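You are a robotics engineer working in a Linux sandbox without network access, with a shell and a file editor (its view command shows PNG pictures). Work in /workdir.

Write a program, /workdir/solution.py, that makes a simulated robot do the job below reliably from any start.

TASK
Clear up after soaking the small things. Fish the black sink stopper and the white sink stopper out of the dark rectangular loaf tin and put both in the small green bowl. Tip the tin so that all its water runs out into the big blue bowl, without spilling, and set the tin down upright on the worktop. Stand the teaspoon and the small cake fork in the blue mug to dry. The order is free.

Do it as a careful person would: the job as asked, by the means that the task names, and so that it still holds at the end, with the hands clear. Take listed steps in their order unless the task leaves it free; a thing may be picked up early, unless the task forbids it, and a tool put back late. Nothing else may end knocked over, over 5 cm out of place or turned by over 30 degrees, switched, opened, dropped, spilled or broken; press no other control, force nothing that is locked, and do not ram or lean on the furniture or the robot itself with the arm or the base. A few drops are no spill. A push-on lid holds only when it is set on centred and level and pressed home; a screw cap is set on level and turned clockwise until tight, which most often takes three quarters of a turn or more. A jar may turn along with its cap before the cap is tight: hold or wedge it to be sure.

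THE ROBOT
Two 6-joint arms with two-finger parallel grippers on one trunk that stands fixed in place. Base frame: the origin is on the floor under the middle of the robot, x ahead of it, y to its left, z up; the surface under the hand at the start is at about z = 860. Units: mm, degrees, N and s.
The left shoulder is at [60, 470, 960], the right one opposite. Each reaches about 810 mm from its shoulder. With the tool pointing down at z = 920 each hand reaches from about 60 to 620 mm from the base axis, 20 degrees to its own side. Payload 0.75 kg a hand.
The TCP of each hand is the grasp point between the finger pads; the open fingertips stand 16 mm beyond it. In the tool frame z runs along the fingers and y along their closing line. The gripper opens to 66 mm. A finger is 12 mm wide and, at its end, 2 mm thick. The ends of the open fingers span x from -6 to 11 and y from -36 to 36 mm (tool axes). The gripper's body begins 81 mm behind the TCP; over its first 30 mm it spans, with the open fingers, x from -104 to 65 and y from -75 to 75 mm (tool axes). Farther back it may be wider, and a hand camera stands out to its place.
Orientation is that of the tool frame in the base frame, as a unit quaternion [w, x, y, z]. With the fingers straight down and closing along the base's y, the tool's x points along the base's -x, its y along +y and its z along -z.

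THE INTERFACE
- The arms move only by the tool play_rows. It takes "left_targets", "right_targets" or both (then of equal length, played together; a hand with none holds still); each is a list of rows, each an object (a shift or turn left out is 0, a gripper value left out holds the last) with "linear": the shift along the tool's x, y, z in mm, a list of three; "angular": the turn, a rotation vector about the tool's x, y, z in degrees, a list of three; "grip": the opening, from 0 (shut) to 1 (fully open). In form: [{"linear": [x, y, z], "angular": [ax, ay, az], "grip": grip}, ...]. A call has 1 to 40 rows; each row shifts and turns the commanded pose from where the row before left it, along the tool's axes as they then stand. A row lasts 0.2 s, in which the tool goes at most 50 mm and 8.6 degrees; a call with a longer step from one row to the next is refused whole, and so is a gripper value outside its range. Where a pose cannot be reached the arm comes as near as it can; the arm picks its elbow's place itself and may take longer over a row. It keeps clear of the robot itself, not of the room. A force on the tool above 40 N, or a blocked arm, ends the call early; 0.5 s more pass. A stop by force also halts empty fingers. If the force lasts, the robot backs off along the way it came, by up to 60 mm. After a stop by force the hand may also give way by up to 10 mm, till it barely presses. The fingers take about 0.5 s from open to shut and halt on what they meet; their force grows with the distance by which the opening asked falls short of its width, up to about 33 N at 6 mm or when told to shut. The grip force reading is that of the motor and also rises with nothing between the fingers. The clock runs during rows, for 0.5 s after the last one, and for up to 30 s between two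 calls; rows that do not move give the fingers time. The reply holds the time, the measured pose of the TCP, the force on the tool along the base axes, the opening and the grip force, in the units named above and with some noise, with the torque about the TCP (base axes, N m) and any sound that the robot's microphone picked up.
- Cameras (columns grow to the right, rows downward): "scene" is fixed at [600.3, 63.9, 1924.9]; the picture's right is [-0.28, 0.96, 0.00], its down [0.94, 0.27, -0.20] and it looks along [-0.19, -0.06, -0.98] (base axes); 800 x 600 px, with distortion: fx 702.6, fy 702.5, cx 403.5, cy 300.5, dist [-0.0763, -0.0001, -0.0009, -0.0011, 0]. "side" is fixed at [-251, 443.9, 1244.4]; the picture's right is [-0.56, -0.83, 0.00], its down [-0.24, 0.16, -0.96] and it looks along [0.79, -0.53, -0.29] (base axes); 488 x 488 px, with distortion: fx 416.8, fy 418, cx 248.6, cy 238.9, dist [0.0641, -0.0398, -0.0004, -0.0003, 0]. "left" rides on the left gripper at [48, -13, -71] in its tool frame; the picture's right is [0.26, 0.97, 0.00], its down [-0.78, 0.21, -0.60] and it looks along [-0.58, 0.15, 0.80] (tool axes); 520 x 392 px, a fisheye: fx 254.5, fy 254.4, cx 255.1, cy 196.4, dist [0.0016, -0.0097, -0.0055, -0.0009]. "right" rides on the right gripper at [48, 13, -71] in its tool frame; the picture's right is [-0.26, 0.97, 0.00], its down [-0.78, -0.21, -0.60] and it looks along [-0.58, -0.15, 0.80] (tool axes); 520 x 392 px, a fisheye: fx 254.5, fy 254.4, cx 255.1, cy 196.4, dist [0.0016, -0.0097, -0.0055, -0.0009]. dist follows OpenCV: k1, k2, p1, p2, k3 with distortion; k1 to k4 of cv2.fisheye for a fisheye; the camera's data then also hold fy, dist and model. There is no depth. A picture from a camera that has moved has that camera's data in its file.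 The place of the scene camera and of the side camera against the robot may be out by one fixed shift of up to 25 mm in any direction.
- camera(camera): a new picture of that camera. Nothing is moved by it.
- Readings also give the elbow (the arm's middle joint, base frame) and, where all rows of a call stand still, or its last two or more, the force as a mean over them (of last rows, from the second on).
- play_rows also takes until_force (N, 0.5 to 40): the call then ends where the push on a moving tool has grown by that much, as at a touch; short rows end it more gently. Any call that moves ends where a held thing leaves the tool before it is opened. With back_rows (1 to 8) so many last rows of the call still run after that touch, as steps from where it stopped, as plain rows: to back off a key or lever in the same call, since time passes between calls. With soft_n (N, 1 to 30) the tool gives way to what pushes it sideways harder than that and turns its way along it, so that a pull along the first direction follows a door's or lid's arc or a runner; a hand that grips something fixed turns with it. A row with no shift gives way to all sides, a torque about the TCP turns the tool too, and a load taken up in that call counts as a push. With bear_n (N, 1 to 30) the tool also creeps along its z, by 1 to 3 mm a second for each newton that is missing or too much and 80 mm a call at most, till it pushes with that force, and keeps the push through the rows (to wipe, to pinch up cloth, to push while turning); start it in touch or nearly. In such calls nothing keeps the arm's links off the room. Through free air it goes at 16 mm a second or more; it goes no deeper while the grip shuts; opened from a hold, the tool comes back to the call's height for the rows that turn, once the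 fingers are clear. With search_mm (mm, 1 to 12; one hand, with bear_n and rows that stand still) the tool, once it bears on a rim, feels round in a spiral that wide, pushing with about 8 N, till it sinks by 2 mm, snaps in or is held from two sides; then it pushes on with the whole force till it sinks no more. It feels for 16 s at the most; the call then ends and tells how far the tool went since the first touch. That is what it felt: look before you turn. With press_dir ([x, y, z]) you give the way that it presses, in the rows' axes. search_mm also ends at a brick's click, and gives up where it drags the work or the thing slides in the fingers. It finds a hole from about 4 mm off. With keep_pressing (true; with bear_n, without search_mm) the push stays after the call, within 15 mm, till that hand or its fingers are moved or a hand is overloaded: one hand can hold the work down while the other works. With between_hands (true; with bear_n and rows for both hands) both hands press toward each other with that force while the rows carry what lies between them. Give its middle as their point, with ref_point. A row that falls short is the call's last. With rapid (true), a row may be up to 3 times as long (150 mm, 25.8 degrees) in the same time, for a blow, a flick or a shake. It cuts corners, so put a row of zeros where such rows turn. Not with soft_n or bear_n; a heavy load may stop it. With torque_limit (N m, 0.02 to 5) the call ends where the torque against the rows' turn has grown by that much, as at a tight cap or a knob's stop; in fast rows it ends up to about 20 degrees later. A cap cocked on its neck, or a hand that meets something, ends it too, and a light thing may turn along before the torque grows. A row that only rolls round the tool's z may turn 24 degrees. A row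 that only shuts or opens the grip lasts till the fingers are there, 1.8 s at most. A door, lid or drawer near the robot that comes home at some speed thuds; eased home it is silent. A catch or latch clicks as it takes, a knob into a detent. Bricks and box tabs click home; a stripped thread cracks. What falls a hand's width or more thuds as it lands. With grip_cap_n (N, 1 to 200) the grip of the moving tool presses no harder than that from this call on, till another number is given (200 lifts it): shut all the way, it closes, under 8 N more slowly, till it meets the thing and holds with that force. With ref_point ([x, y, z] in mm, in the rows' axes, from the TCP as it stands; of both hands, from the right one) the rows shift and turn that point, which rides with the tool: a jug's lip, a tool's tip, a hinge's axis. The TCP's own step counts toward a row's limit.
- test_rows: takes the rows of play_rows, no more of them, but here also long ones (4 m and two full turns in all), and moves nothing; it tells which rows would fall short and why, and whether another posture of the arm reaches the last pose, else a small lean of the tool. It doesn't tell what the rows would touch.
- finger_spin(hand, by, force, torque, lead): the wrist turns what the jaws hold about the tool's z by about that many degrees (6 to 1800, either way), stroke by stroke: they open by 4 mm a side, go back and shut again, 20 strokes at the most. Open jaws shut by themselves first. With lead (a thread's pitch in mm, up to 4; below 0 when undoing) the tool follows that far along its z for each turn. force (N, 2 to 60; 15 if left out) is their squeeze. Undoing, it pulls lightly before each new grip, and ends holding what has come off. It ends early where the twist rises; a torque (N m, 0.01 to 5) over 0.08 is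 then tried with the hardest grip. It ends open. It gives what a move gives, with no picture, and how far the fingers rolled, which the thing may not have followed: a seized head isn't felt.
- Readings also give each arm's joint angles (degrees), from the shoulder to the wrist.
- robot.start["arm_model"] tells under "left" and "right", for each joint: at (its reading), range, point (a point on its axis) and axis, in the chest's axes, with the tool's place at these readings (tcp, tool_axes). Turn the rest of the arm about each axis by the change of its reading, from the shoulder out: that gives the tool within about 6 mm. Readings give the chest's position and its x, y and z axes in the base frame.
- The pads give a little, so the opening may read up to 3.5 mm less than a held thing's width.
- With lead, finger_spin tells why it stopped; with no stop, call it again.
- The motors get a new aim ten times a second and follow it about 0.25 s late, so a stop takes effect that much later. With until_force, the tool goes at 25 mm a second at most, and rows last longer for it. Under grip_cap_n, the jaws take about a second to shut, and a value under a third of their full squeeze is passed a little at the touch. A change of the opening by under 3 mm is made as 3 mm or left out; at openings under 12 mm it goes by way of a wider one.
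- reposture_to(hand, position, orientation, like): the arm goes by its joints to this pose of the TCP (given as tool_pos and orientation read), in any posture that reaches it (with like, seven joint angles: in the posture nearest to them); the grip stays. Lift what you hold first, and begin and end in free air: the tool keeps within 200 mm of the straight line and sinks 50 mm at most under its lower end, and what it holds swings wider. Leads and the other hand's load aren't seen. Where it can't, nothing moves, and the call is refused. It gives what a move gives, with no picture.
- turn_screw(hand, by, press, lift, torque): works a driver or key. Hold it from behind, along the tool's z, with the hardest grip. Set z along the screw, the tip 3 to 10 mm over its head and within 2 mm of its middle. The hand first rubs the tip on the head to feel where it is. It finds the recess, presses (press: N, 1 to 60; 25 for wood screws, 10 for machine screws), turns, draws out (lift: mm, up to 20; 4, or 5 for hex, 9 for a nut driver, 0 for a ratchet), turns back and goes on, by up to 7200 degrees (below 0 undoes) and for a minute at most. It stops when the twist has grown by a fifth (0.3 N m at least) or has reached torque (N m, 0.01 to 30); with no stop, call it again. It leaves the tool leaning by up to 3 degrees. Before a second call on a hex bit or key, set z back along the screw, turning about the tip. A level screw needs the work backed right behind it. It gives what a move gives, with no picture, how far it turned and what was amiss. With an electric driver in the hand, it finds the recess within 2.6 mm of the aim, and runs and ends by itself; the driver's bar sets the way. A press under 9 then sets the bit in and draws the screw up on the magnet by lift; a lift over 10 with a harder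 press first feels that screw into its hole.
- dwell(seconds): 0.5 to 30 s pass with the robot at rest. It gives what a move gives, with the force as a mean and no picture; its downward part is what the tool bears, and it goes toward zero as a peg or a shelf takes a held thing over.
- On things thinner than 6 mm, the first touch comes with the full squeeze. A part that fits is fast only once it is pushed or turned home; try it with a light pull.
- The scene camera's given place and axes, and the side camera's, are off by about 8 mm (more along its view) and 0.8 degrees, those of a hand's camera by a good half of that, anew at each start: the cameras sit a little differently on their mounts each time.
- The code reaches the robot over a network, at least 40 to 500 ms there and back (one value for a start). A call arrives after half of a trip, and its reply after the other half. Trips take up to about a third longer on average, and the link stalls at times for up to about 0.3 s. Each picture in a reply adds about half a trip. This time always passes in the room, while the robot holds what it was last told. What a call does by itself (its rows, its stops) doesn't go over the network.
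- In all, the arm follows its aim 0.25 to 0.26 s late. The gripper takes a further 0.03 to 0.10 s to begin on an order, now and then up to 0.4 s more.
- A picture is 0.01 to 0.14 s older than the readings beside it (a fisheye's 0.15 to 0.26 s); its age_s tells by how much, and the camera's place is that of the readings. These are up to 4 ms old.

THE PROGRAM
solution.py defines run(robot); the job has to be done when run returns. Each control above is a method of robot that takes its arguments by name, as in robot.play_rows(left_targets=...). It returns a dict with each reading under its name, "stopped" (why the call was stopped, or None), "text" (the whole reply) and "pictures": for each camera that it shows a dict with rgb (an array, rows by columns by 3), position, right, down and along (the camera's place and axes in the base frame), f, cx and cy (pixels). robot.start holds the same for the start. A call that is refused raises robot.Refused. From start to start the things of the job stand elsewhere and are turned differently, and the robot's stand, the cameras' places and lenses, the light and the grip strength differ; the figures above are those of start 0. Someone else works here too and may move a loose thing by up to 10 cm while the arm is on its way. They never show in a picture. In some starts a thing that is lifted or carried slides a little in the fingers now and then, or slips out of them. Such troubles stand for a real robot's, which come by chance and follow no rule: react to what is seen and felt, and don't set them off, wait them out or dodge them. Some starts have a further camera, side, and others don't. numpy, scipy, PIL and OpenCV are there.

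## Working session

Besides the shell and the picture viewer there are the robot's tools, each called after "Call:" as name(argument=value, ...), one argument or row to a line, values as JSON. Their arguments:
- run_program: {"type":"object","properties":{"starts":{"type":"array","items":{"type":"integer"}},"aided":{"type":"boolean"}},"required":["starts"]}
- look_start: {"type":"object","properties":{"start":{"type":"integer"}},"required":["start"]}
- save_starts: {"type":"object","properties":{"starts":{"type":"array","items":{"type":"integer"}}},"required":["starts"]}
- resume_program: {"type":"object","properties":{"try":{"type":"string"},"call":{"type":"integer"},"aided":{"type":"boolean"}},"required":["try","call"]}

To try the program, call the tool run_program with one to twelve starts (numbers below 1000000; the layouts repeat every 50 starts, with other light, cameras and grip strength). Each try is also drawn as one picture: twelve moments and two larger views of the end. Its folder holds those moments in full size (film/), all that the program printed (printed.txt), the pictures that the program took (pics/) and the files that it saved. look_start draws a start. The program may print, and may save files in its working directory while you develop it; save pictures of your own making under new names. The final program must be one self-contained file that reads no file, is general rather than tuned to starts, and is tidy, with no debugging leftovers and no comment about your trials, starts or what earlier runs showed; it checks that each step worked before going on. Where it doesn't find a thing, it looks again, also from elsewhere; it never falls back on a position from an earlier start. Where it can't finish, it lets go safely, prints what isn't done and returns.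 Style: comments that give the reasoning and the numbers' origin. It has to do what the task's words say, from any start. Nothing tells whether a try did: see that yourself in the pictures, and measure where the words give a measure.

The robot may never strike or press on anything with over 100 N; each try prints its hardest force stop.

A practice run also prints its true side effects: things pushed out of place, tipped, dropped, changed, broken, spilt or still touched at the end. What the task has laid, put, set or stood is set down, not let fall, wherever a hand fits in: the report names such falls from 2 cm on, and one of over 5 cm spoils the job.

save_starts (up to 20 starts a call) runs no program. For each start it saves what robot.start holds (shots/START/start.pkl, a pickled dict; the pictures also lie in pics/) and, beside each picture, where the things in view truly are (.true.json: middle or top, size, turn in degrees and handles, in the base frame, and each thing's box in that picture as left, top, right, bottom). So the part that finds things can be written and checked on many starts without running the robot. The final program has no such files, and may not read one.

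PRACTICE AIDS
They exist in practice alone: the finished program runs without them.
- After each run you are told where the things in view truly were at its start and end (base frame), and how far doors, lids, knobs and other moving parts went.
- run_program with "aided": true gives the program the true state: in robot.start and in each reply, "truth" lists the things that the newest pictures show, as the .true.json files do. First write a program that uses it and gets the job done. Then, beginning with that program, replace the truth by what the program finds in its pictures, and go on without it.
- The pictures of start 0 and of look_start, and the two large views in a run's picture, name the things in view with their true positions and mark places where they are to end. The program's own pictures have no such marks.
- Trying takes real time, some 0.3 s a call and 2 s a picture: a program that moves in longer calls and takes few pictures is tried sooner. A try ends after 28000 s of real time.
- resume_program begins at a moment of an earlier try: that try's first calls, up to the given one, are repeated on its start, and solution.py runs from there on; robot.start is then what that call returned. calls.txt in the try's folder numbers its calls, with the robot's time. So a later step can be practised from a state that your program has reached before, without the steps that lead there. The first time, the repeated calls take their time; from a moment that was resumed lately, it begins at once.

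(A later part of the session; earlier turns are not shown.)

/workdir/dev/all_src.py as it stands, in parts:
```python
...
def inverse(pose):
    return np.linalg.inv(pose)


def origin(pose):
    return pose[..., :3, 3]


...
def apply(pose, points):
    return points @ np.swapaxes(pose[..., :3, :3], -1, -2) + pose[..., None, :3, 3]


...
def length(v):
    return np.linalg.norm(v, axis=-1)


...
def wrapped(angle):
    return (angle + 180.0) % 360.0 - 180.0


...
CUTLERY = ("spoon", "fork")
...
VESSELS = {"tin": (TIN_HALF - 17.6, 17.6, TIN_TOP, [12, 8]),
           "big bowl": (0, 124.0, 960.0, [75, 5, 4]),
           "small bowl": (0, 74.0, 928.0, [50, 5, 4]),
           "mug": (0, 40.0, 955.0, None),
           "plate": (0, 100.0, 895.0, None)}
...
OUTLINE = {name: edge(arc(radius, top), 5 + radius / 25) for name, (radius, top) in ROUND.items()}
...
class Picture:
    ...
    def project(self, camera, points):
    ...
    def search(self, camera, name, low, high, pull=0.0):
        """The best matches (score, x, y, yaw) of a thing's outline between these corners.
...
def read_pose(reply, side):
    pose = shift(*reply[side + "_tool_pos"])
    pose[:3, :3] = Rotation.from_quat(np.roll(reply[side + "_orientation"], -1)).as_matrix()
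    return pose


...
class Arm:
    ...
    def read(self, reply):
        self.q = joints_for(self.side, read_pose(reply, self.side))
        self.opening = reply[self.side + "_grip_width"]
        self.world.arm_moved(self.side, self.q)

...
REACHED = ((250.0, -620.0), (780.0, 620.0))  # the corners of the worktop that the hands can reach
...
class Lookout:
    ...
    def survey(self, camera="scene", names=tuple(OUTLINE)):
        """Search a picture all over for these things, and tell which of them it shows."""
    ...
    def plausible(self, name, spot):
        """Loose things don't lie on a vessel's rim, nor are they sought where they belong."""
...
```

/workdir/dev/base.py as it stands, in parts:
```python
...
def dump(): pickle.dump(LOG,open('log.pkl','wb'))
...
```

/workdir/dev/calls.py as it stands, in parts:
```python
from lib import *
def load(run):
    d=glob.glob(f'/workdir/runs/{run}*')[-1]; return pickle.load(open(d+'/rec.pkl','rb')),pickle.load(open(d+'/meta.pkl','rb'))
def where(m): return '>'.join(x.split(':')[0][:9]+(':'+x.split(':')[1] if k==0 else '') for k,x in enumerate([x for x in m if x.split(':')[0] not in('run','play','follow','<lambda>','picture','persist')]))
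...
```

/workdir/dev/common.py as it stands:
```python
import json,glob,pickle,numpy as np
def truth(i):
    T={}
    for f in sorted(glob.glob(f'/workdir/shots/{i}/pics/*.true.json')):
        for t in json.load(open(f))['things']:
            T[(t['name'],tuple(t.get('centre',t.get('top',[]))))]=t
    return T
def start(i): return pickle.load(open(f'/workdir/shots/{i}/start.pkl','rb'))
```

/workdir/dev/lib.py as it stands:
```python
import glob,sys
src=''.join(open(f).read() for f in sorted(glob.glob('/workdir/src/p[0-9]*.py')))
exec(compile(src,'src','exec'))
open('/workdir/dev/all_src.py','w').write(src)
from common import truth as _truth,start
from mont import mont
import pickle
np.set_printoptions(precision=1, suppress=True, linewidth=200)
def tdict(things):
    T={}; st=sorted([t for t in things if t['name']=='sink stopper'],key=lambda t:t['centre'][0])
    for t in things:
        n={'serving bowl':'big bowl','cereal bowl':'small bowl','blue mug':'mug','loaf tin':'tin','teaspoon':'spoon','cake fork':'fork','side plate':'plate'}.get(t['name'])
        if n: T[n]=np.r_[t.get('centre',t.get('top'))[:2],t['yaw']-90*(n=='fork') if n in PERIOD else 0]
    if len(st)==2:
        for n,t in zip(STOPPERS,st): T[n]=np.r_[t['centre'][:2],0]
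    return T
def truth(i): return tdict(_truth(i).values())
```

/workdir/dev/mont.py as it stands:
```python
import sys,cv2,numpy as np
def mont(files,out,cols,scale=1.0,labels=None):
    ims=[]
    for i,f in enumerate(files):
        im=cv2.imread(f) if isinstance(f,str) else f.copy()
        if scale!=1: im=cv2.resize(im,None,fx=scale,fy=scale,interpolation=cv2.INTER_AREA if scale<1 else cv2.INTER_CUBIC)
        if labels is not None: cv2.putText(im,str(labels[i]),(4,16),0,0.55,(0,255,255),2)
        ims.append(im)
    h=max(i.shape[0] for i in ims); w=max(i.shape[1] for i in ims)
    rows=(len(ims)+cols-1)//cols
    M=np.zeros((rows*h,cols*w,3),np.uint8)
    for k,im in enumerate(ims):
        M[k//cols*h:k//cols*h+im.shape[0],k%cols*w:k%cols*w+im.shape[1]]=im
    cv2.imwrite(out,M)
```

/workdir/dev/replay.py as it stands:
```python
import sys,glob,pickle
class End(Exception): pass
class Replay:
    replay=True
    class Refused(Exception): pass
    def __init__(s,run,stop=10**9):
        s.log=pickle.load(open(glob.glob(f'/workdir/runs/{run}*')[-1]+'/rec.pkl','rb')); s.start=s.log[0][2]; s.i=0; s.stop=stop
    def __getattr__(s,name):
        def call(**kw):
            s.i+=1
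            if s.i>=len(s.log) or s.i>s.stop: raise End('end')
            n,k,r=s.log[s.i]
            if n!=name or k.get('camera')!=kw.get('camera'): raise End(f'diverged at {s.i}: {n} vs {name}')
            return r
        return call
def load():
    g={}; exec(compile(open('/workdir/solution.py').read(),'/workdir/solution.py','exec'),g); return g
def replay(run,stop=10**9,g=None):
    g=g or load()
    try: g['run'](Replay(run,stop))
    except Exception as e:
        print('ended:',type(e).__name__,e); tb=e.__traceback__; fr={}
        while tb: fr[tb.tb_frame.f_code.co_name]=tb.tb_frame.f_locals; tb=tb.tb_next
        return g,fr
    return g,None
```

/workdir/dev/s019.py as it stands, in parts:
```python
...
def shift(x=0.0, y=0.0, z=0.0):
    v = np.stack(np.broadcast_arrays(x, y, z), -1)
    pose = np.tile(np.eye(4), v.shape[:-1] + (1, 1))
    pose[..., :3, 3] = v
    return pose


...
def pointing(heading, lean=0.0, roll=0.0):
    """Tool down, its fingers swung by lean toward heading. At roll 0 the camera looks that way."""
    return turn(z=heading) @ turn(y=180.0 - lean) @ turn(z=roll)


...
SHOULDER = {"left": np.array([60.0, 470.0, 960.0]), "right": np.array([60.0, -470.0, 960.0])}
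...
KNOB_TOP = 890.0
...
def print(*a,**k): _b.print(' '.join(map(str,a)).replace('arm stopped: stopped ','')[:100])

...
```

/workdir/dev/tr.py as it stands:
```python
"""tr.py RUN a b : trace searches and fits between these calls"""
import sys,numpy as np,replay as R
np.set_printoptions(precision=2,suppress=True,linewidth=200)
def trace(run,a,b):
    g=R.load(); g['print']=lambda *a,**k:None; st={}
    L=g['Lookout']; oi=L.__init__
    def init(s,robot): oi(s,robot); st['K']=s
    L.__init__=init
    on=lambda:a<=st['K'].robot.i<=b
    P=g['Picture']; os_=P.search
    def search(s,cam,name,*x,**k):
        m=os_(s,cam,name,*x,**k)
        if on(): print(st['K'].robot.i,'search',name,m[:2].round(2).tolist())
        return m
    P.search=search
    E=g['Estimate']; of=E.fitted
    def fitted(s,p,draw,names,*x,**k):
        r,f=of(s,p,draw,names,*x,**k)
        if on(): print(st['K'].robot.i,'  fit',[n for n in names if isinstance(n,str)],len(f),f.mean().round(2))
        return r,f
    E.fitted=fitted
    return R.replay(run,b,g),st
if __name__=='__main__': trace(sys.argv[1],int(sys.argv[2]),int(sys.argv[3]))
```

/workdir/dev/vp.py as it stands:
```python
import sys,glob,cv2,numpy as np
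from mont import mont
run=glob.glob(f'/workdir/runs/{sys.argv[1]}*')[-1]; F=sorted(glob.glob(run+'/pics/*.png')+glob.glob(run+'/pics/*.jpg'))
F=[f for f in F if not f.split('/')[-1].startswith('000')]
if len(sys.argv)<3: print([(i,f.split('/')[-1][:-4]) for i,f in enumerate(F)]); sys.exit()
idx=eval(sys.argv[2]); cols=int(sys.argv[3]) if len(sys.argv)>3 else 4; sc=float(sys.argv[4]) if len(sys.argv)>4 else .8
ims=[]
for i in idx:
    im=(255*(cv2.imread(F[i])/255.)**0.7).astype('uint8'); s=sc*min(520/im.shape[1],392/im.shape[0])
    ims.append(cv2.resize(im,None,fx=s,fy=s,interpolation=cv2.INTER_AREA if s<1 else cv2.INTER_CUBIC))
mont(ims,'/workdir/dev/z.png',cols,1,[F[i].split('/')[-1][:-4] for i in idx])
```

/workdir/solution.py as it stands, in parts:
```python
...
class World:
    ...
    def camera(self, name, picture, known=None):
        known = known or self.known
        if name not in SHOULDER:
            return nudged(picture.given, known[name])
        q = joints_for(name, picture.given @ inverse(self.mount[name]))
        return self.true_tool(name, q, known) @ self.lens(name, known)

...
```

```bash
cd /workdir/dev; cat > inhand.py <<'E'
from calls import *
def held(run,want):
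    L,M=load(run); out=[]; cur=None
    for i,(n,k,r) in enumerate(L):
        if n!='play_rows': continue
        s='left' if 'left_targets' in k else 'right'; R=read_pose(r,s); w=r[s+'_grip_width']
        T=[t for t in r.get('truth') or [] if 'centre' in t]
        if any('take_hold' in x for x in M[i]) and 1<w<19:
            C=[t for t in T if t['name'] in ('sink stopper','loaf tin','teaspoon','cake fork')]
            t=min(C,key=lambda t:length(np.array(t['centre'])-origin(R))+(60 if (t['name']=='loaf tin')!=any('empty_tin' in x for x in M[i]) else 0))
            cur=dict(name=t['name'],p0=apply(inverse(R),np.array([t['centre']]))[0],rows=[],gf=r[s+'_grasp_force'],i=i); out.append(cur)
        elif cur is not None:
            if any('let_go' in x for x in M[i]) or w>20: cur=None; continue
            C=[apply(inverse(R),np.array([t['centre']]))[0]-cur['p0'] for t in T if t['name']==cur['name']]
            if C: cur['rows'].append((i,min(C,key=length),w))
            if w<1: cur=None
    for c in out:
        if want in c['name'] and c['rows']:
            D=np.array([d for _,d,_ in c['rows']]); j=np.argmax(length(np.diff(np.r_[[[0,0,0]],D],axis=0)))
            if want=='tin': print(run,c['i'],'gf',c['gf'],' '.join('%d,%d,%d'%tuple(d) for d in D[[0,1,2,-5,-1]] ) if len(D)>4 else D.round().tolist(),'w',sorted({w for *_,w in c['rows']})[::2])
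            elif length(D).max()>5: print(run,c['i'],c['name'],'gf',c['gf'],' '.join('%d,%d,%d'%tuple(d) for d in D),'w',[w for *_,w in c['rows']][::3])
if __name__=='__main__':
  for want in sys.argv[2:]:
    for run in sorted(glob.glob('/workdir/runs/'+sys.argv[1]+'*')): held(run.split('/')[-1]+'/',want)
E
sed -i "s#d=glob.glob(f'/workdir/runs/{run}\*')\[-1\]; return#d=f'/workdir/runs/{run}'; return#" calls.py; sed -i "s#glob.glob(f'/workdir/runs/{run}\*')\[-1\]+'/rec.pkl'#f'/workdir/runs/{run}/rec.pkl'#" replay.py; sed -i "s#run=glob.glob(f'/workdir/runs/{sys.argv\[1\]}\*')\[-1\]#run='/workdir/runs/'+sys.argv[1]#" vp.py; python inhand.py "01[89]" tin stopper spoon fork | cut -c1-200
```

```text
018_start2/ 75 gf 32.8 0,0,0 0,0,0 0,1,-1 0,0,0 0,0,0 w [3.2]
018_start3/ 72 gf 26.6 -1,0,0 -2,0,0 -3,0,1 -3,1,3 -1,0,2 w [3.2]
018_start4/ 73 gf 32.5 0,0,0 0,0,0 0,-1,-4 0,0,0 0,0,0 w [2.9]
018_start5/ 74 gf 33.5 0,0,0 0,-1,0 1,-4,0 0,-1,0 0,0,0 w [3.1]
018_start8/ 74 gf 33.4 0,0,0 -1,-1,0 2,-5,0 -4,0,1 -4,0,2 w [3.3]
019_start10/ 74 gf 33.0 0,0,0 0,0,0 -1,4,0 0,0,0 -1,0,0 w [3.1]
019_start11/ 56 gf 23.0 0,0,0 0,1,0 -1,2,1 0,0,0 0,0,0 w [3.4]
019_start12/ 76 gf 33.3 0,0,0 0,0,0 0,2,0 0,0,0 0,0,0 w [3.1]
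019_start20/ 74 gf 31.7 -1,0,0 0,0,1 -2,5,1 -1,0,1 0,0,0 w [3.1]
019_start22/ 77 gf 33.1 0,0,0 -1,0,0 0,-2,-1 0,0,0 0,0,0 w [3.2]
019_start29/ 73 gf 21.7 0,0,0 1,-1,0 5,-1,-3 2,-1,-1 0,0,-1 w [3.2]
019_start31/ 75 gf 22.8 1,-2,0 3,-3,-1 6,-4,-6 4,-2,-2 0,0,-1 w [3.4]
019_start33/ 76 gf 32.2 -1,0,0 0,0,0 -1,0,1 -1,0,0 0,0,0 w [3.1]
019_start39/ 74 gf 28.1 0,0,0 1,0,0 1,0,-3 2,0,3 0,0,4 w [3.1]
019_start5/ 98 gf 33.2 -1,0,0 0,0,0 0,-4,1 0,-1,0 0,0,0 w [3.1]
019_start7/ 76 gf 27.7 [[1.0, -0.0, -1.0], [47.0, 52.0, 122.0]] w [0.0]
019_start7/ 95 gf 26.7 1,0,-1 1,0,0 4,0,-5 1,0,0 0,0,0 w [3.0]
019_start9/ 72 gf 31.9 -1,0,0 -2,1,0 -4,5,3 -1,1,1 0,0,3 w [3.1]
018_start2/ 18 sink stopper gf 32.8 0,0,0 -1,4,0 -1,5,1 -1,5,1 -1,5,1 w [12.7, 12.7]
018_start2/ 45 sink stopper gf 33.2 0,-2,0 3,-5,-2 3,-4,-2 3,-4,-2 3,-4,-3 w [14.1, 14.1]
018_start3/ 43 sink stopper gf 26.0 0,1,0 0,3,3 0,2,3 0,1,3 0,2,4 w [14.6, 14.6]
018_start4/ 18 sink stopper gf 32.7 1,0,0 0,4,0 0,4,0 0,4,0 0,5,0 w [13.7, 13.6]
018_start4/ 44 sink stopper gf 32.9 0,0,0 4,-3,-5 3,-3,-5 3,-3,-5 3,-2,-5 w [14.3, 14.3]
018_start5/ 18 sink stopper gf 33.2 0,0,0 0,-5,0 0,-4,0 0,-4,0 0,-3,0 w [13.0, 13.0]
018_start5/ 44 sink stopper gf 33.0 0,0,0 -4,0,2 -4,0,2 -3,2,2 -3,1,2 w [14.3, 14.3]
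018_start8/ 18 sink stopper gf 32.4 0,0,0 2,-4,0 1,-5,0 2,-5,0 1,-4,0 w [13.2, 13.2]
018_start8/ 44 sink stopper gf 32.9 0,0,0 -6,0,1 -5,1,1 -5,1,2 -5,1,2 w [14.1, 14.1]
019_start10/ 18 sink stopper gf 32.7 0,0,0 0,4,0 0,4,0 0,4,0 0,5,0 w [12.8, 12.8]
019_start10/ 44 sink stopper gf 32.9 0,0,0 4,0,-1 4,0,-2 5,0,-1 4,0,-2 w [13.3, 13.3]
019_start12/ 45 sink stopper gf 32.8 0,0,0 3,-2,-2 3,-2,-1 4,-2,-2 4,-1,-1 w [14.2, 14.2]
019_start20/ 44 sink stopper gf 32.3 0,0,0 5,0,-1 4,0,0 4,0,-1 4,0,-1 w [14.1, 14.1]
019_start31/ 18 sink stopper gf 22.2 0,0,0 -3,-2,-1 -3,-2,-1 -2,-2,-2 -2,-1,-1 w [13.4, 13.3]
019_start31/ 44 sink stopper gf 22.4 0,-2,1 -4,-6,-3 -5,-5,-4 -4,-4,-4 -4,-3,-4 w [14.5, 14.5]
019_start5/ 38 sink stopper gf 32.3 -1,-1,0 -1,-4,0 0,-4,0 0,-4,0 0,-4,0 w [13.4, 13.4]
019_start7/ 18 sink stopper gf 27.6 0,0,0 2,4,-2 1,3,-2 1,3,-1 0,3,-1 w [14.1, 14.1]
019_start9/ 18 sink stopper gf 31.5 0,2,0 -4,3,0 -4,2,0 -4,2,0 -4,2,0 w [14.0, 14.0]
018_start2/ 150 teaspoon gf 32.5 0,0,0 0,5,4 -1,5,3 0,5,4 1,5,4 w [7.4, 7.4]
018_start3/ 148 teaspoon gf 26.3 -3,-2,0 -4,-15,-8 -5,-16,-7 -8,-17,-7 -10,-16,-6 w [7.6, 7.6]
018_start4/ 148 teaspoon gf 32.7 -1,1,0 -7,9,5 -6,10,6 -4,12,6 -4,13,6 w [7.4, 7.4]
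018_start5/ 202 teaspoon gf 33.1 0,-1,0 -8,16,-6 -8,17,-5 -7,18,-7 -7,20,-7 w [7.3, 7.3]
018_start8/ 152 teaspoon gf 33.1 0,-1,0 -2,9,-18 -1,9,-18 1,11,-18 1,12,-19 w [6.9, 6.9]
019_start10/ 121 teaspoon gf 33.3 0,-2,0 0,-9,-6 0,-9,-6 -1,-11,-7 -1,-11,-6 w [7.2, 7.2]
019_start12/ 124 teaspoon gf 33.0 -1,0,0 -15,-16,11 -16,-18,11 -15,-22,10 -16,-24,9 w [7.0, 7.0]
019_start20/ 121 teaspoon gf 32.4 -1,0,0 12,-14,4 13,-16,5 12,-19,5 12,-21,5 w [7.1, 7.1]
019_start22/ 151 teaspoon gf 33.0 7,-10,72 w [0.0]
019_start22/ 166 teaspoon gf 33.1 0,-1,0 -6,7,1 -5,7,1 -6,9,1 -6,10,1 w [7.0, 7.0]
019_start29/ 120 teaspoon gf 21.9 -3,0,-1 -4,-17,0 -5,-18,0 -5,-18,1 -6,-19,0 w [7.6, 7.6]
019_start31/ 122 teaspoon gf 22.3 1,0,0 2,5,-2 2,6,-2 2,6,-2 3,6,-3 w [7.4, 7.4]
019_start33/ 124 teaspoon gf 32.1 0,0,0 -5,5,-1 -6,4,-1 -6,5,-1 -7,6,-2 -7,6,-2 w [7.3, 7.3]
019_start39/ 137 teaspoon gf 28.0 0,0,0 -3,1,1 -3,2,1 -4,3,1 -4,4,1 w [7.3, 7.3]
019_start5/ 147 teaspoon gf 33.7 0,0,-1 3,-14,-1 4,-16,-1 -97,13,94 w [6.9, 0.0]
019_start7/ 142 teaspoon gf 27.2 0,0,0 8,-10,1 7,-11,0 5,-11,0 4,-11,0 w [7.6, 7.2]
019_start9/ 119 teaspoon gf 32.5 4,-9,9 0,-19,-5 0,-21,-5 -2,-26,-6 -1,-28,-6 w [7.7, 7.7]
018_start2/ 122 cake fork gf 32.8 0,0,0 0,5,3 0,6,2 1,5,3 1,6,3 w [8.7, 8.7]
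018_start3/ 118 cake fork gf 26.2 0,0,0 -12,-6,-1 -14,-7,-1 -15,-10,0 -16,-10,0 w [8.9, 8.9]
018_start4/ 119 cake fork gf 33.0 1,1,1 -7,12,1 -6,13,1 -5,15,1 -5,16,0 w [8.8, 8.8]
018_start5/ 120 cake fork gf 33.4 -1,0,0 6,-11,-4 6,-13,-4 5,-15,-4 5,-17,-4 w [8.8, 8.8]
018_start8/ 123 cake fork gf 32.4 -1,0,0 -1,-20,-8 -3,-22,-9 -7,-23,-9 -6,-24,-10 w [8.7, 8.7]
019_start10/ 150 cake fork gf 32.8 0,-1,0 1,-12,-1 1,-12,-2 0,-13,-2 0,-14,-2 w [8.8, 8.8]
019_start12/ 166 cake fork gf 32.7 0,0,0 3,-22,-7 5,-22,-7 4,-25,-7 2,-28,-7 1,-29,-8 w [8.8, 8.8]
019_start20/ 150 cake fork gf 32.3 0,0,0 10,-12,6 10,-13,6 10,-15,6 10,-19,5 11,-21,5 w [8.8, 8.8]
019_start22/ 195 cake fork gf 33.2 0,0,0 -2,-8,6 -1,-9,6 0,-10,5 1,-10,7 w [9.0, 9.0]
019_start29/ 149 cake fork gf 21.6 0,0,0 -8,-12,-8 -8,-12,-8 -8,-11,-8 -12,-10,-8 -13,-9,-7 w [9.0, 9.0]
019_start31/ 151 cake fork gf 22.2 0,0,0 0,-5,-2 0,-5,-2 0,-5,-2 -1,-6,-2 -1,-7,-2 w [9.0, 9.0]
019_start33/ 154 cake fork gf 31.8 0,-1,0 -7,3,-1 -6,4,-1 -7,4,-2 -7,5,-1 w [8.8, 8.8]
019_start39/ 166 cake fork gf 27.7 0,0,0 4,0,1 3,0,1 3,0,1 4,-1,1 4,-2,2 w [9.0, 9.0]
019_start5/ 207 cake fork gf 33.0 2,-1,8 8,-9,11 9,-11,11 9,-13,11 8,-14,11 w [8.6, 8.6]
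019_start9/ 148 cake fork gf 32.4 0,-2,0 6,-22,4 5,-23,4 6,-25,4 5,-29,3 4,-31,3 w [8.8, 8.8]
```

```bash
cd /workdir/dev; python - <<'E'
from calls import *
L,M=load('019_start7'); rows=L[78][1]['left_targets']; print(L[78][2]['text'][:900]); print([np.round(r['linear'],1).tolist() for r in rows])
open('/workdir/solution.py','w').write(f'''
import numpy as np
ROWS={rows!r}
def run(robot):
    robot.camera(camera="scene")
    for row in ROWS+[{{}}]*3:
        r=robot.play_rows(left_targets=[row])
        t=[t for t in r["truth"] if t["name"]=="loaf tin"][0]
        print(round(r["t"],1),np.round(r["left_tool_pos"]),r["left_grip_width"],r["left_grasp_force"],t["centre"],t.get("tilt"),(r["stopped"] or "")[:60])
        if r["stopped"]: break
''')
E
```

```text
t: 143.8
left_tool_pos: [529.6, 448.7, 1030.6]
left_orientation: [0.091, 0.017, 0.992, -0.091]
left_contact_force: [9.5, 0.7, 6.8]
left_moment: [-0.05, 0.35, -0.05]
left_grip_width: 0.0
left_grasp_force: 21.4
left_joint angles: [-2.1, 14.9, 0.0, 77.2, 11.2, 78.1, -5.5]
left_elbow: [193.9, 475.0, 1234.9]
right_tool_pos: [250.1, -558.6, 1150.3]
right_orientation: [0.001, 0.217, 0.976, 0.002]
right_contact_force: [-0.1, 0.2, -0.4]
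right_moment: [0.05, 0.01, -0.03]
right_grip_width: 66.1
right_grasp_force: 0.0
right_joint angles: [-25.2, -25.5, 0.0, 97.3, 0.2, 108.2, -0.1]
right_elbow: [-7.9, -437.9, 1255.9]
left joints allow a turn about the tool's z of: [170.0, -180.0]
chest position: [-0.1, -0.1, 960.1]
chest axes: [[1.0, 0.0, 0.0], [0.0, 1.0, 0.0], [0.0, 0.0, 1.0]]
stopped in row 11 (left hand): the held thing left the tool; the commanded pose is now the measured one
[[-0.3, -0.3, -1.7], [-0.7, -0.6, -4.1], [-1.1, -1.0, -6.6], [-1.6, -1.4, -9.0], [-1.6, -1.4, -9.0], [-1.7, -1.3, -9.0], [-1.8, -1.3, -9.0], [-1.8, -1.3, -9.0], [-1.4, -1.0, -6.5], [-0.9, -0.6, -4.1], [-0.4, -0.2, -1.7], [-0.0, 0.0, 0.0]]
```

Call:
resume_program(
  try="019_start7",
  call=77,
  aided=true,
)

```text
start 7: the program ran to its end; ended at 150 s after 10 calls; force stops 0; side effects: loaf tin was dropped, not set down; picture: runs/020_start7/film.png
truly, at the start (base frame, mm): sink stopper middle [480.0, 380.0, 877.0], turned -90.0 degrees; cereal bowl middle [379.0, 118.0, 894.0], turned -180.0 degrees; sink stopper middle [580.0, 380.0, 877.0], turned -90.0 degrees; loaf tin middle [530.0, 380.0, 895.0], turned 0.0 degrees; serving bowl middle [595.0, 170.0, 910.0], turned -90.0 degrees; dark worktop top [660.0, 150.0, 860.0], turned -90.0 degrees; teaspoon middle [402.0, -164.0, 867.0], turned 43.0 degrees; blue mug top [494.0, -30.0, 867.0], turned 171.0 degrees; cake fork middle [490.0, -239.0, 863.0], turned 0.0 degrees; tumbler middle [430.0, -600.0, 906.0], turned -90.0 degrees; kitchen scale middle [610.0, -580.0, 869.0], turned -90.0 degrees; mug middle [476.0, -27.0, 907.0], turned 171.0 degrees
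truly, at the end (base frame, mm): sink stopper middle [391.0, 133.0, 884.0], turned -49.0 degrees; cereal bowl middle [379.0, 118.0, 894.0], turned -180.0 degrees; sink stopper middle [363.0, 102.0, 889.0], turned -154.0 degrees; loaf tin middle [517.0, 430.0, 895.0], turned 1.0 degrees; serving bowl middle [595.0, 170.0, 910.0], turned -90.0 degrees; dark worktop top [660.0, 150.0, 860.0], turned -90.0 degrees; teaspoon middle [402.0, -164.0, 867.0], turned 43.0 degrees; blue mug top [494.0, -30.0, 867.0], turned 171.0 degrees; cake fork middle [490.0, -239.0, 863.0], turned 0.0 degrees; tumbler middle [430.0, -600.0, 906.0], turned -90.0 degrees; lid middle [845.0, 460.0, 967.0], turned -82.0 degrees; tea tin middle [845.0, 460.0, 916.0], turned -82.0 degrees; toaster browning dial middle [662.0, 750.0, 898.0], turned to 100.0 degrees (shut 0.0, open 250.0); toaster lever middle [771.0, 780.0, 986.0], slid to -0.0 (shut 0.0, open 76.0); sugar bowl lid middle [950.0, 430.0, 936.0], turned -90.0 degrees; toaster middle [802.0, 780.0, 955.0], turned -90.0 degrees
truly, parts that move: toaster browning dial turns from 0 (shut) to 250 (open) degrees: 100 at the start, 100 to 100 on the way, 100 at the end; right base cupboard door turns from 0 (shut) to 108 (open) degrees: 0 at the start, 0 to 0 on the way, 0 at the end; toaster lever slides from 0 (shut) to 76 (open) mm: -0 at the start, -0 to -0 on the way, -0 at the end
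141.8 [526. 444. 952.] 3.0 27.3 [526.0, 392.0, 954.0] 3 
142.8 [526. 445. 956.] 3.0 27.3 [526.0, 392.0, 958.0] 3 
143.7 [526. 445. 964.] 3.0 27.2 [526.0, 393.0, 966.0] 3 
144.7 [526. 447. 972.] 3.0 26.5 [527.0, 394.0, 973.0] 3 
145.7 [527. 447. 981.] 3.0 27.4 [527.0, 394.0, 982.0] 2 
146.7 [527. 448. 990.] 3.0 27.2 [528.0, 396.0, 991.0] 2 
147.6 [ 527.  449. 1000.] 3.0 26.6 [528.0, 396.0, 1001.0] 2 
148.6 [ 528.  449. 1014.] 14.8 0.0 [528.0, 401.0, 918.0] 22 
149.8 [ 528.  449. 1018.] 0.0 21.2 [517.0, 430.0, 895.0] 0 stopped in row 1 (left hand): the held thing left the tool;
```

```bash
cd /workdir/dev; cp s019.py ../solution.py; cat > t12.py <<'E'
import sys,numpy as np,replay as R
np.set_printoptions(precision=1,suppress=True,linewidth=200)
def upto(run,what,nth=1):
    g=R.load(); g['print']=lambda *a,**k:None; P=g['Plan']; ob=P.best; st={'n':0}
    L=g['Lookout']; oi=L.__init__
    def init(s,robot): oi(s,robot); st['K']=s
    L.__init__=init
    def best(s,w):
        if s.option is None and what in w:
            st['n']+=1
            if st['n']==nth: raise R.End('at '+w)
        return ob(s,w)
    P.best=best
    _,fr=R.replay(run,10**9,g); return g,st['K'],fr
if __name__=='__main__':
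    g,K,fr=upto('019_start11','black'); W=K.world; print(K.robot.i,{n:W.known[n] for n in W.lying},W.known['left','joints'])
    globals().update({k:g[k] for k in 'shift turn pointing bearing origin SHOULDER choices KNOB_TOP'.split()})
    arm=K.arms['left']
    for lean in (0,15,30,40):
        grip=shift(z=KNOB_TOP-10)@pointing(0,lean)@shift(-3,0,-10); print(lean,[g['plan_stopper_release'](arm,n,grip).cost for n in g['STOPPERS']])
    g,K,fr=upto('019_start5','small bowl'); W=K.world; print(K.robot.i,{n:W.known[n] for n in W.lying},W.known['left','joints'],fr['move_stopper']['grip'][:3,2])
    arm=K.arms['left']
    for lean in (0,10,15,20,30,40):
        grip=shift(z=KNOB_TOP-10)@pointing(0,lean)@shift(-3,0,-10); print(lean,[g['plan_stopper_release'](arm,n,grip).cost for n in g['STOPPERS']])
    g,K,fr=upto('019_start7','fork'); W=K.world; print(K.robot.i,{n:W.known[n] for n in W.lying},W.known['right','joints'],K.arms['right'].mishaps)
E
python t12.py
```

```text
ended: End at take the black stopper
7 {'spoon': array([ 408.3, -174.2,   45. ]), 'mug': array([ 571.4, -102.6,   -0. ]), 'fork': array([ 510. , -327.9,  269.3]), 'black stopper': array([506.6, 284.9,  -0. ]), 'white stopper': array([605.8, 284.2,   0. ]), 'big bowl': array([617.5,  74.9,  -0. ]), 'plate': array([ 684.9, -252.1,   -0. ]), 'tin': array([555.5, 283.5,  -0.4]), 'small bowl': array([391.3,  -9.2,  -0. ])} [0. 0. 0. 0. 0. 0.]
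0 [100.0, 100.0]
15 [100.0, 100.0]
30 [100.0, 100.0]
40 [100.0, 100.0]
ended: End at reach into the small bowl
19 {'spoon': array([ 452.4, -136.9,  277.4]), 'mug': array([ 558.6, -120.3,    0. ]), 'fork': array([ 545.9, -334.3,  270.7]), 'white stopper': array([636.5, 280.9,  -0. ]), 'big bowl': array([650.2,  72.1,  -0. ]), 'plate': array([ 720.9, -257.1,   -0. ]), 'tin': array([586.5, 281.4,   0. ]), 'small bowl': array([456.6,  72.5,   0. ])} [-0.4  0.1  0.   0.7 -1.8  2.3] [ 0.1 -0.1 -1. ]
0 [100.0, 100.0]
10 [100.0, 100.0]
15 [np.float64(2.45773985215898), np.float64(2.463357355220092)]
20 [np.float64(2.5426597927006256), np.float64(2.5494531252705337)]
30 [100.0, 100.0]
40 [100.0, 100.0]
ended: End at take the fork
160 {'mug': array([491. , -28.6,   0. ]), 'fork': array([546.7, 382.4, 356.4]), 'big bowl': array([591.1, 170. ,   0. ]), 'plate': array([ 661.2, -158.6,    0. ]), 'tin': array([509.3, 419.9,  -1.4]), 'small bowl': array([377. , 117.8,   0. ])} [ 0.6  0.1  0.1  0.2 -1.1 -3. ] []
```

```bash
cd /workdir/dev; python tr.py 019_start7 159 160 | cut -c1-150; python tr.py 019_start7 7 7 | grep fork; python why.py 019_start7,160,1 019_start5,170,1,mug
```

```text
159 search tin [[0.95, 510.0, 418.0, 176.0], [0.57, 552.0, 418.0, 0.0]]
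159 search big bowl [[1.0, 592.0, 170.0, 0.0]]
159 search small bowl [[0.7, 378.0, 118.0, 0.0]]
159 search mug [[0.98, 492.0, -28.0, 0.0], [0.77, 300.0, -234.0, 0.0]]
159 search plate [[0.73, 660.0, -156.0, 0.0]]
159   fit ['scene', 'big bowl', 'mug', 'plate', 'small bowl', 'tin'] 334 0.91
159 search black stopper [[0.82, 386.0, 134.0, 0.0], [0.6, 378.0, 100.0, 0.0]]
159 search white stopper [[0.93, 356.0, 104.0, 0.0], [0.66, 442.0, -590.0, 0.0]]
159 search spoon [[0.86, 464.0, 382.0, 180.0], [0.85, 540.0, 380.0, 180.0]]
159 search fork [[0.89, 546.0, 382.0, 356.0], [0.87, 434.0, 386.0, 356.0]]
159   fit ['scene', 'fork'] 78 0.85
160 search tin [[0.95, 510.0, 418.0, 176.0], [0.57, 566.0, 414.0, 176.0]]
160 search big bowl [[1.0, 592.0, 170.0, 0.0]]
160 search small bowl [[0.7, 378.0, 118.0, 0.0]]
160 search mug [[0.98, 492.0, -28.0, 0.0], [0.76, 300.0, -234.0, 0.0]]
160 search plate [[0.73, 660.0, -158.0, 0.0]]
160   fit ['scene', 'big bowl', 'mug', 'plate', 'small bowl', 'tin'] 334 0.91
160 search black stopper [[0.82, 386.0, 134.0, 0.0], [0.6, 378.0, 100.0, 0.0]]
160 search white stopper [[0.93, 356.0, 104.0, 0.0], [0.66, 442.0, -590.0, 0.0]]
160 search spoon [[0.86, 466.0, 382.0, 180.0], [0.85, 536.0, 380.0, 180.0]]
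160 search fork [[0.89, 544.0, 382.0, 356.0], [0.87, 468.0, 384.0, 180.0]]
160   fit ['scene', 'fork'] 78 0.87
ended: End end
7 search fork [[0.92, 380.0, -152.0, 44.0], [0.86, 440.0, 348.0, 356.0]]
7   fit ['scene', 'black stopper', 'fork', 'spoon', 'white stopper'] 224 0.88
ended: End end
ended: End diverged at 150: camera vs camera
```

View /workdir/dev/z.png

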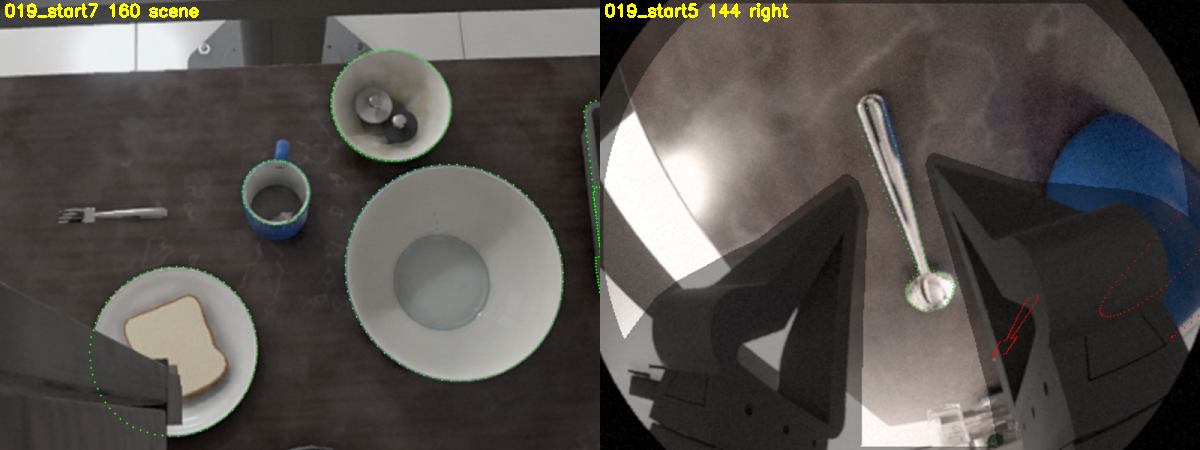

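```bash
cd /workdir/dev; cat > mkset.py <<'E'
from calls import *
# scene pictures taken by surveys, with truth and arm readings
S=[]
for run in sorted(glob.glob('/workdir/runs/0*_start*')):
    run=run.split('/')[-1]
    if int(run[:3])<17: continue
    try: L,M=load(run)
    except Exception: continue
    idx=[i for i,(n,k,r) in enumerate(L) if n=='camera' and k['camera']=='scene' and any('survey' in x for x in M[i]) and r.get('truth')]
    st={k:v for k,v in L[0][2].items()}
    for i in ([idx[0],idx[len(idx)*6//10]] if len(idx)>3 else idx[:1]): S.append((run,i,st if i==idx[0] else None,L[i][2]))
pickle.dump(S,open('scenes.pkl','wb')); print(len(S))
E
python mkset.py; cat > t13.py <<'E'
from lib import *
from multiprocessing import Pool
S=pickle.load(open('scenes.pkl','rb')); ST={r:s for r,i,s,_ in S if s}
for i in range(40): S.append((f'shot{i}',0,None,dict(start(i),truth=list(_truth(i).values())))); ST[f'shot{i}']=start(i)
import lib
from common import truth as _truth
oed=edge_directions
def one(k):
    run,i,_,r=S[k]
    class Rb:
        start=ST[run]
        def camera(s,camera): return r
    K=Lookout(Rb())
    for a in K.arms.values(): a.read(r)
    K.survey(names=VESSELS); W=K.world; p=K.scene; eye=W.camera('scene',p)
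    T=tdict(r['truth']); Z={t['name']:t.get('centre',[0,0,0])[2] for t in r['truth']}
    if 'tin' not in W.lying or 'tin' not in T: return []
    off=W.known['tin'][:2]-T['tin'][:2]
    for n in set(VESSELS)&W.lying:
        px=p.project(eye,apply(W[n],OUTLINE[n][:,0]*([.97,.94,1] if n=='tin' else 1)))
        cv2.polylines(p.clear,[np.round(px).astype(np.int32)],True,0,9)
    out=[]
    for faint in (2,4,7):
        lib.__dict__['edge_directions']=lambda im,f:oed(im,faint)
        for n,tn in (('spoon','teaspoon'),('fork','cake fork')):
            if n not in T or Z[tn]>880: continue
            m=[x for x in p.search(eye,n,*REACHED) if K.plausible(n,x[1:3])]
            o='fork' if n=='spoon' else 'spoon'
            on=lambda x,t:t in T and length(x[1:3]-off-T[t][:2])<60
            tr=max([x[0] for x in m if length(x[1:3]-off-T[n][:2])<22 and abs(wrapped(x[3]-T[n][2]))<15],default=0)
            fl=max([x[0] for x in m if on(x,n) and abs(wrapped(x[3]-T[n][2]))>90],default=0)
            cr=max([x[0] for x in m if on(x,o)],default=0); fa=max([(x[0],*x[1:3]) for x in m if not on(x,o) and not on(x,n)],default=(0,0,0))
            out.append((faint,n,run,i,tr,fl,cr,*fa))
    lib.__dict__['edge_directions']=oed
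    return out
R=sum(Pool(2).map(one,range(len(S))),[]); pickle.dump(R,open('t13.pkl','wb'))
for faint in (2,4,7):
  for n in CUTLERY:
    A=[r for r in R if r[:2]==(faint,n)]; V=np.array([r[4:] for r in A])
    print(faint,n,len(A),'true',np.sort(V[:,0])[:7].round(2).tolist(),'med %.2f'%np.median(V[:,0]),'false',np.sort(V[:,3])[-5:].round(2).tolist(),'margin',np.sort(V[:,0]-V[:,3])[:6].round(2).tolist())
    if faint==2: print([(r[2],r[3],round(r[4],2),round(r[7],2),int(r[8]),int(r[9])) for r in sorted(A,key=lambda r:r[4]-r[7])[:6]])
E
sed -i 's/^from lib import \*/from lib import *\nfrom common import truth as _truth/' t13.py; time python t13.py
```

```text
47multiprocessing.pool.RemoteTraceback: 
"""
Traceback (most recent call last):
  File "/workdir/dev/t13.py", line 15, in one
    for a in K.arms.values(): a.read(r)
                              ~~~~~~^^^
  File "src", line 652, in read
  File "src", line 578, in read_pose
KeyError: 'left_tool_pos'
"""

The above exception was the direct cause of the following exception:

Traceback (most recent call last):
  File "/workdir/dev/t13.py", line 37, in <module>
    R=sum(Pool(2).map(one,range(len(S))),[]); pickle.dump(R,open('t13.pkl','wb'))
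          ~~~~~~~~~~~^^^^^^^^^^^^^^^^^^^
KeyError: 'left_tool_pos'

real	4m3.760s
user	6m1.697s
sys	0m2.602s
```

```bash
cd /workdir/dev; sed -i 's/st if i==idx\[0\] else None,L\[i\]\[2\]))/st if i==idx[0] else None,{**[r for n,k,r in L[:i] if n!="camera"][-1],**L[i][2]}))/' mkset.py; python mkset.py; time python t13.py
```

```text
47
2 spoon 84 true [0.82, 0.93, 0.94, 0.94, 0.95, 0.95, 0.95] med 0.97 false [0.83, 0.83, 0.83, 0.84, 0.85] margin [0.12, 0.12, 0.15, 0.15, 0.15, 0.15]
[('shot23', 0, np.float64(0.97), np.float64(0.85), 714, -620), ('shot34', 0, np.float64(0.96), np.float64(0.84), 772, -232), ('018_start7', 7, np.float64(0.98), np.float64(0.83), 448, -550), ('019_start7', 7, np.float64(0.98), np.float64(0.83), 448, -550), ('shot7', 0, np.float64(0.98), np.float64(0.83), 448, -550), ('019_start20', 110, np.float64(0.97), np.float64(0.82), 424, -206)]
2 fork 83 true [0.85, 0.85, 0.86, 0.87, 0.88, 0.89, 0.89] med 0.93 false [0.82, 0.83, 0.83, 0.84, 0.85] margin [0.05, 0.06, 0.06, 0.08, 0.08, 0.09]
[('shot7', 0, np.float64(0.85), np.float64(0.8), 446, -554), ('018_start7', 7, np.float64(0.85), np.float64(0.8), 446, -554), ('019_start7', 7, np.float64(0.86), np.float64(0.8), 446, -554), ('019_start29', 109, np.float64(0.89), np.float64(0.81), 776, -242), ('shot34', 0, np.float64(0.91), np.float64(0.83), 772, -234), ('019_start7', 160, np.float64(0.87), np.float64(0.78), 448, -548)]
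4 spoon 84 true [0.78, 0.9, 0.91, 0.92, 0.92, 0.92, 0.92] med 0.95 false [0.76, 0.76, 0.77, 0.79, 0.83] margin [0.1, 0.16, 0.17, 0.2, 0.2, 0.21]
4 fork 83 true [0.82, 0.83, 0.83, 0.83, 0.84, 0.84, 0.84] med 0.89 false [0.75, 0.76, 0.78, 0.8, 0.82] margin [0.07, 0.09, 0.12, 0.12, 0.12, 0.14]
7 spoon 84 true [0.74, 0.85, 0.85, 0.86, 0.86, 0.86, 0.86] med 0.90 false [0.7, 0.7, 0.7, 0.73, 0.78] margin [0.09, 0.16, 0.19, 0.22, 0.22, 0.23]
7 fork 83 true [0.75, 0.76, 0.77, 0.77, 0.77, 0.77, 0.77] med 0.81 false [0.69, 0.71, 0.72, 0.72, 0.78] margin [0.03, 0.03, 0.14, 0.14, 0.14, 0.14]
real	8m30.641s
user	16m8.062s
sys	0m5.792s
```

```bash
cd /workdir/dev; python calls.py 019_start22 108 168 teaspoon | cut -c1-170 | grep -v withdraw; python calls.py 019_start39 112 138 teaspoon | cut -c1-170| grep -v withdraw
```

```text
108 attempt:1255>empty_tin>set_tin_d>let_go>grip t177 n2 [579,446,896] lag [2,-1,7,0,0,0] q [-3,26,88,19,51,-12] w 44.2 F [5,0,2] [458 -52 867] y174 t0 
109 attempt:1255>empty_tin>set_tin_d>glide t180 n8 [551,462,950] lag [-2,-4,-18,-1,2,0] q [-5,19,88,17,60,-11] w 44.2 F [4,0,-7] [458 -52 867] y174 t0 
114 attempt:1255>stand_cut>size_up>swing t199 n20 [420,-54,1044] lag [0,-3,-3,-1,0,0] q [51,25,61,-4,74,58] w 66.0 F [-12,-14,-5] [458 -52 867] y174 t0 
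116 attempt:1255>stand_cut>close_in>glide t203 n12 [496,-61,972] lag [-1,-2,-2,-1,0,0] q [43,35,58,-1,65,50] w 30.0 F [-13,-12,-1] [458 -52 867] y174 t0 
118 attempt:1255>stand_cut>close_in>glide t205 n8 [500,-59,932] lag [1,1,2,-1,0,0] q [43,36,63,-1,57,50] w 30.0 F [-1,0,6] [458 -52 867] y174 t0 
123 attempt:1255>stand_cut>size_up>swing t222 n19 [405,-78,1039] lag [-1,-2,-2,-1,0,0] q [51,21,67,-6,75,56] w 66.0 F [-9,-12,-3] [458 -52 867] y174 t0 
125 attempt:1255>stand_cut>close_in>glide t225 n13 [496,-61,969] lag [-1,-1,-3,-1,0,0] q [45,39,50,-5,73,51] w 30.0 F [-20,-18,-6] [458 -52 867] y174 t0 
127 attempt:1255>stand_cut>close_in>glide t228 n8 [500,-57,931] lag [1,0,2,0,0,0] q [45,41,55,-5,66,51] w 30.0 F [1,1,6] [458 -52 867] y174 t0 
132 attempt:1255>stand_cut>size_up>swing t244 n19 [404,-79,1037] lag [-2,-3,-3,-1,0,0] q [51,21,68,-6,75,56] w 66.0 F [-10,-14,-5] [458 -52 867] y174 t0 
134 attempt:1255>stand_cut>close_in>glide t248 n13 [495,-61,969] lag [-2,-1,-2,-1,0,0] q [45,39,51,-5,72,51] w 30.0 F [-20,-18,-6] [458 -52 867] y174 t0 
136 attempt:1255>stand_cut>close_in>glide t250 n8 [501,-57,930] lag [0,1,2,0,0,0] q [45,40,55,-5,65,52] w 30.0 F [2,3,6] [458 -52 867] y174 t0 
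141 attempt:1255>stand_cut>size_up>swing t267 n19 [404,-80,1037] lag [-2,-3,-3,-1,0,0] q [51,20,69,-6,74,56] w 66.0 F [-9,-14,-4] [458 -52 867] y174 t0 
143 attempt:1255>stand_cut>close_in>glide t270 n13 [495,-61,968] lag [-2,-1,-3,-1,0,0] q [45,39,51,-5,72,51] w 30.0 F [-19,-18,-5] [458 -52 867] y174 t0 
145 attempt:1255>stand_cut>close_in>glide t273 n8 [501,-58,931] lag [0,0,2,0,0,0] q [44,40,56,-5,65,52] w 30.0 F [2,2,6] [458 -52 867] y174 t0 
147 attempt:1255>stand_cut>close_in>glide t276 n7 [499,-60,893] lag [2,-1,2,0,0,0] q [44,41,62,-5,58,52] w 30.0 F [2,1,6] [458 -52 867] y174 t0 
149 attempt:1255>stand_cut>touch_dow>glide t278 n7 [500,-59,881] lag [2,-1,9,0,0,0] q [45,42,62,-5,57,53] w 30.5 F [-8,-7,13] [458 -52 867] y174 t0 
150 attempt:1255>stand_cut>touch_dow t278 n1 [500,-60,881] lag [0,0,0,0,0,0] q [45,42,61,-5,58,53] w 30.0 F [-12,-13,2] [458 -52 867] y174 t0 
151 attempt:1255>stand_cut>take_hold>grip t280 n2 [501,-59,882] lag [1,0,0,0,0,0] q [45,42,61,-6,58,53] w 7.0 F [1,1,5] [459 -53 867] y174 t6 
152 attempt:1255>stand_cut>bring>rise>glide t282 n14 [501,-60,953] lag [46,40,-106,-2,1,-1] q [45,42,48,-5,74,51] w 0.0 F [11,11,5] [470 -53 867] y174 t13 stopped in row 
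156 attempt:1255>stand_cut>size_up>swing t297 n19 [415,-82,1047] lag [-2,-4,7,0,0,0] q [49,20,67,-5,74,53] w 66.0 F [-8,-12,-2] [470 -53 867] y174 t13 
158 attempt:1255>stand_cut>close_in>glide t301 n13 [508,-59,979] lag [-1,0,8,0,-1,0] q [44,40,46,-3,74,48] w 30.0 F [1,1,4] [470 -53 867] y174 t13 
160 attempt:1255>stand_cut>close_in>glide t304 n8 [511,-58,930] lag [1,2,12,0,-1,0] q [43,42,52,-3,66,48] w 30.0 F [2,3,6] [470 -53 867] y174 t13 
162 attempt:1255>stand_cut>close_in>glide t306 n7 [509,-59,892] lag [1,2,12,1,-1,0] q [43,43,58,-3,60,48] w 30.0 F [-1,-1,6] [470 -53 867] y174 t13 
164 attempt:1255>stand_cut>touch_dow>glide t308 n6 [511,-59,882] lag [1,3,18,1,-1,0] q [43,44,59,-3,58,48] w 30.5 F [6,8,15] [470 -53 867] y174 t13 
165 attempt:1255>stand_cut>touch_dow t309 n1 [511,-58,882] lag [0,0,0,0,0,0] q [43,44,59,-4,58,48] w 30.0 F [2,2,1] [470 -53 867] y174 t13 
166 attempt:1255>stand_cut>take_hold>grip t310 n2 [510,-59,882] lag [-1,0,0,0,0,0] q [43,44,59,-3,58,48] w 7.0 F [-10,-10,0] [469 -53 867] y174 t11 
167 attempt:1255>stand_cut>bring>rise>glide t314 n14 [469,-96,1049] lag [4,2,-12,-1,1,0] q [44,28,54,-3,80,46] w 7.0 F [20,18,6] [ 429  -92 1034] y174 t9 
168 attempt:1255>stand_cut>bring>swing t318 n18 [593,-25,1130] lag [0,-3,12,1,0,0] q [47,35,69,-128,36,129] w 7.0 F [2,2,4] [ 601  -13 1094] y161 t86 
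113 attempt:1255>stand_cut>close_in>glide t220 n12 [460,-88,967] lag [0,-2,-3,-1,0,0] q [45,34,59,-4,77,143] w 30.0 F [-19,-20,-8] [ 458 -124  867] y-97 t0 
115 attempt:1255>stand_cut>close_in>glide t222 n8 [462,-84,931] lag [1,-1,2,-1,0,0] q [45,35,63,-5,70,144] w 30.0 F [5,4,7] [ 458 -124  867] y-97 t0 
117 attempt:1255>stand_cut>close_in>glide t225 n7 [460,-86,893] lag [1,-1,3,0,-1,0] q [45,36,69,-5,63,144] w 30.0 F [4,4,6] [ 458 -124  867] y-97 t0 
119 attempt:1255>stand_cut>touch_dow>glide t228 n6 [460,-86,878] lag [0,-1,5,0,0,0] q [45,38,69,-5,63,145] w 30.0 F [-15,-15,4] [ 458 -124  867] y-97 t0 
120 attempt:1255>stand_cut>touch_dow>glide t229 n4 [460,-86,878] lag [0,-1,8,0,0,0] q [45,38,69,-5,63,145] w 30.2 F [-11,-11,8] [ 458 -124  867] y-97 t0 
121 attempt:1255>stand_cut>touch_dow t230 n1 [460,-86,878] lag [0,0,0,0,0,0] q [45,38,69,-5,63,145] w 30.2 F [-10,-10,2] [ 458 -124  867] y-97 t0 
122 attempt:1255>stand_cut>take_hold>grip t231 n2 [460,-86,880] lag [0,1,2,0,0,0] q [45,37,69,-5,62,145] w 0.0 F [-8,-5,3] [ 459 -125  867] y-99 t6 
123 attempt:1255>stand_cut>take_hold>grip t233 n2 [460,-86,880] lag [0,1,2,0,0,0] q [45,37,69,-5,63,145] w 30.0 F [4,4,2] [ 457 -125  867] y-99 t18 
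127 attempt:1255>stand_cut>size_up>swing t249 n19 [431,-172,1042] lag [-3,-3,-2,-1,0,0] q [36,13,77,7,75,-45] w 66.1 F [-15,-12,-6] [ 457 -125  867] y-99 t18 
129 attempt:1255>stand_cut>close_in>glide t253 n13 [461,-89,966] lag [-2,-5,-4,-1,0,0] q [42,31,65,6,70,-40] w 30.0 F [-17,-17,-4] [ 457 -125  867] y-99 t18 
131 attempt:1255>stand_cut>close_in>glide t256 n8 [467,-82,930] lag [1,-1,2,0,0,0] q [42,32,69,6,62,-39] w 30.0 F [5,4,8] [ 457 -125  867] y-99 t18 
133 attempt:1255>stand_cut>close_in>glide t258 n7 [464,-85,889] lag [2,-1,2,0,0,0] q [42,34,74,6,56,-40] w 30.0 F [4,3,7] [ 457 -125  867] y-99 t18 
135 attempt:1255>stand_cut>touch_dow>glide t261 n6 [465,-84,879] lag [2,-3,10,0,-1,0] q [42,35,75,6,55,-40] w 30.2 F [-9,-10,11] [ 457 -125  867] y-99 t18 
136 attempt:1255>stand_cut>touch_dow t262 n1 [465,-84,879] lag [0,0,0,0,0,0] q [42,35,74,6,55,-40] w 30.2 F [2,2,8] [ 457 -125  867] y-99 t18 
137 attempt:1255>stand_cut>take_hold>grip t263 n2 [465,-85,879] lag [0,-1,0,-1,0,0] q [42,35,74,5,55,-40] w 7.3 F [-5,-6,3] [ 459 -126  867] y-99 t14 
138 attempt:1255>stand_cut>bring>rise>glide t266 n13 [438,-107,1038] lag [3,5,-20,-2,1,0] q [42,24,62,5,81,-38] w 7.3 F [15,15,3] [ 432 -149 1028] y-99 t12 
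```

```bash
cd /workdir/dev; python tr.py 019_start22 115 128 | grep -v -E "^(12[0-4]) " | cut -c1-130; python why.py 019_start22,117,1 019_start22,119,1 019_start39,116,1 019_start39,118,1
```

```text
115   fit ['big bowl', 'mug', 'plate', 'small bowl'] 146 0.88
115 search spoon [[0.94, 463.9, -52.96, 172.0], [0.56, 497.9, -58.96, 352.0]]
115   fit ['spoon'] 77 0.96
117   fit ['fork', 'plate'] 78 0.88
117 search spoon [[0.76, 456.95, -53.95, 176.0]]
117   fit ['spoon'] 46 0.85
119 search spoon [[0.78, 467.17, -54.12, 172.0]]
119   fit ['spoon'] 48 0.81
126   fit ['fork', 'plate'] 98 0.95
126 search spoon [[0.69, 458.35, -52.36, 172.0]]
126   fit ['spoon'] 44 0.91
128 search spoon [[0.76, 466.61, -54.27, 172.0]]
128   fit ['spoon'] 47 0.81
ended: End end
ended: End end
ended: End end
ended: End end
ended: End end
```

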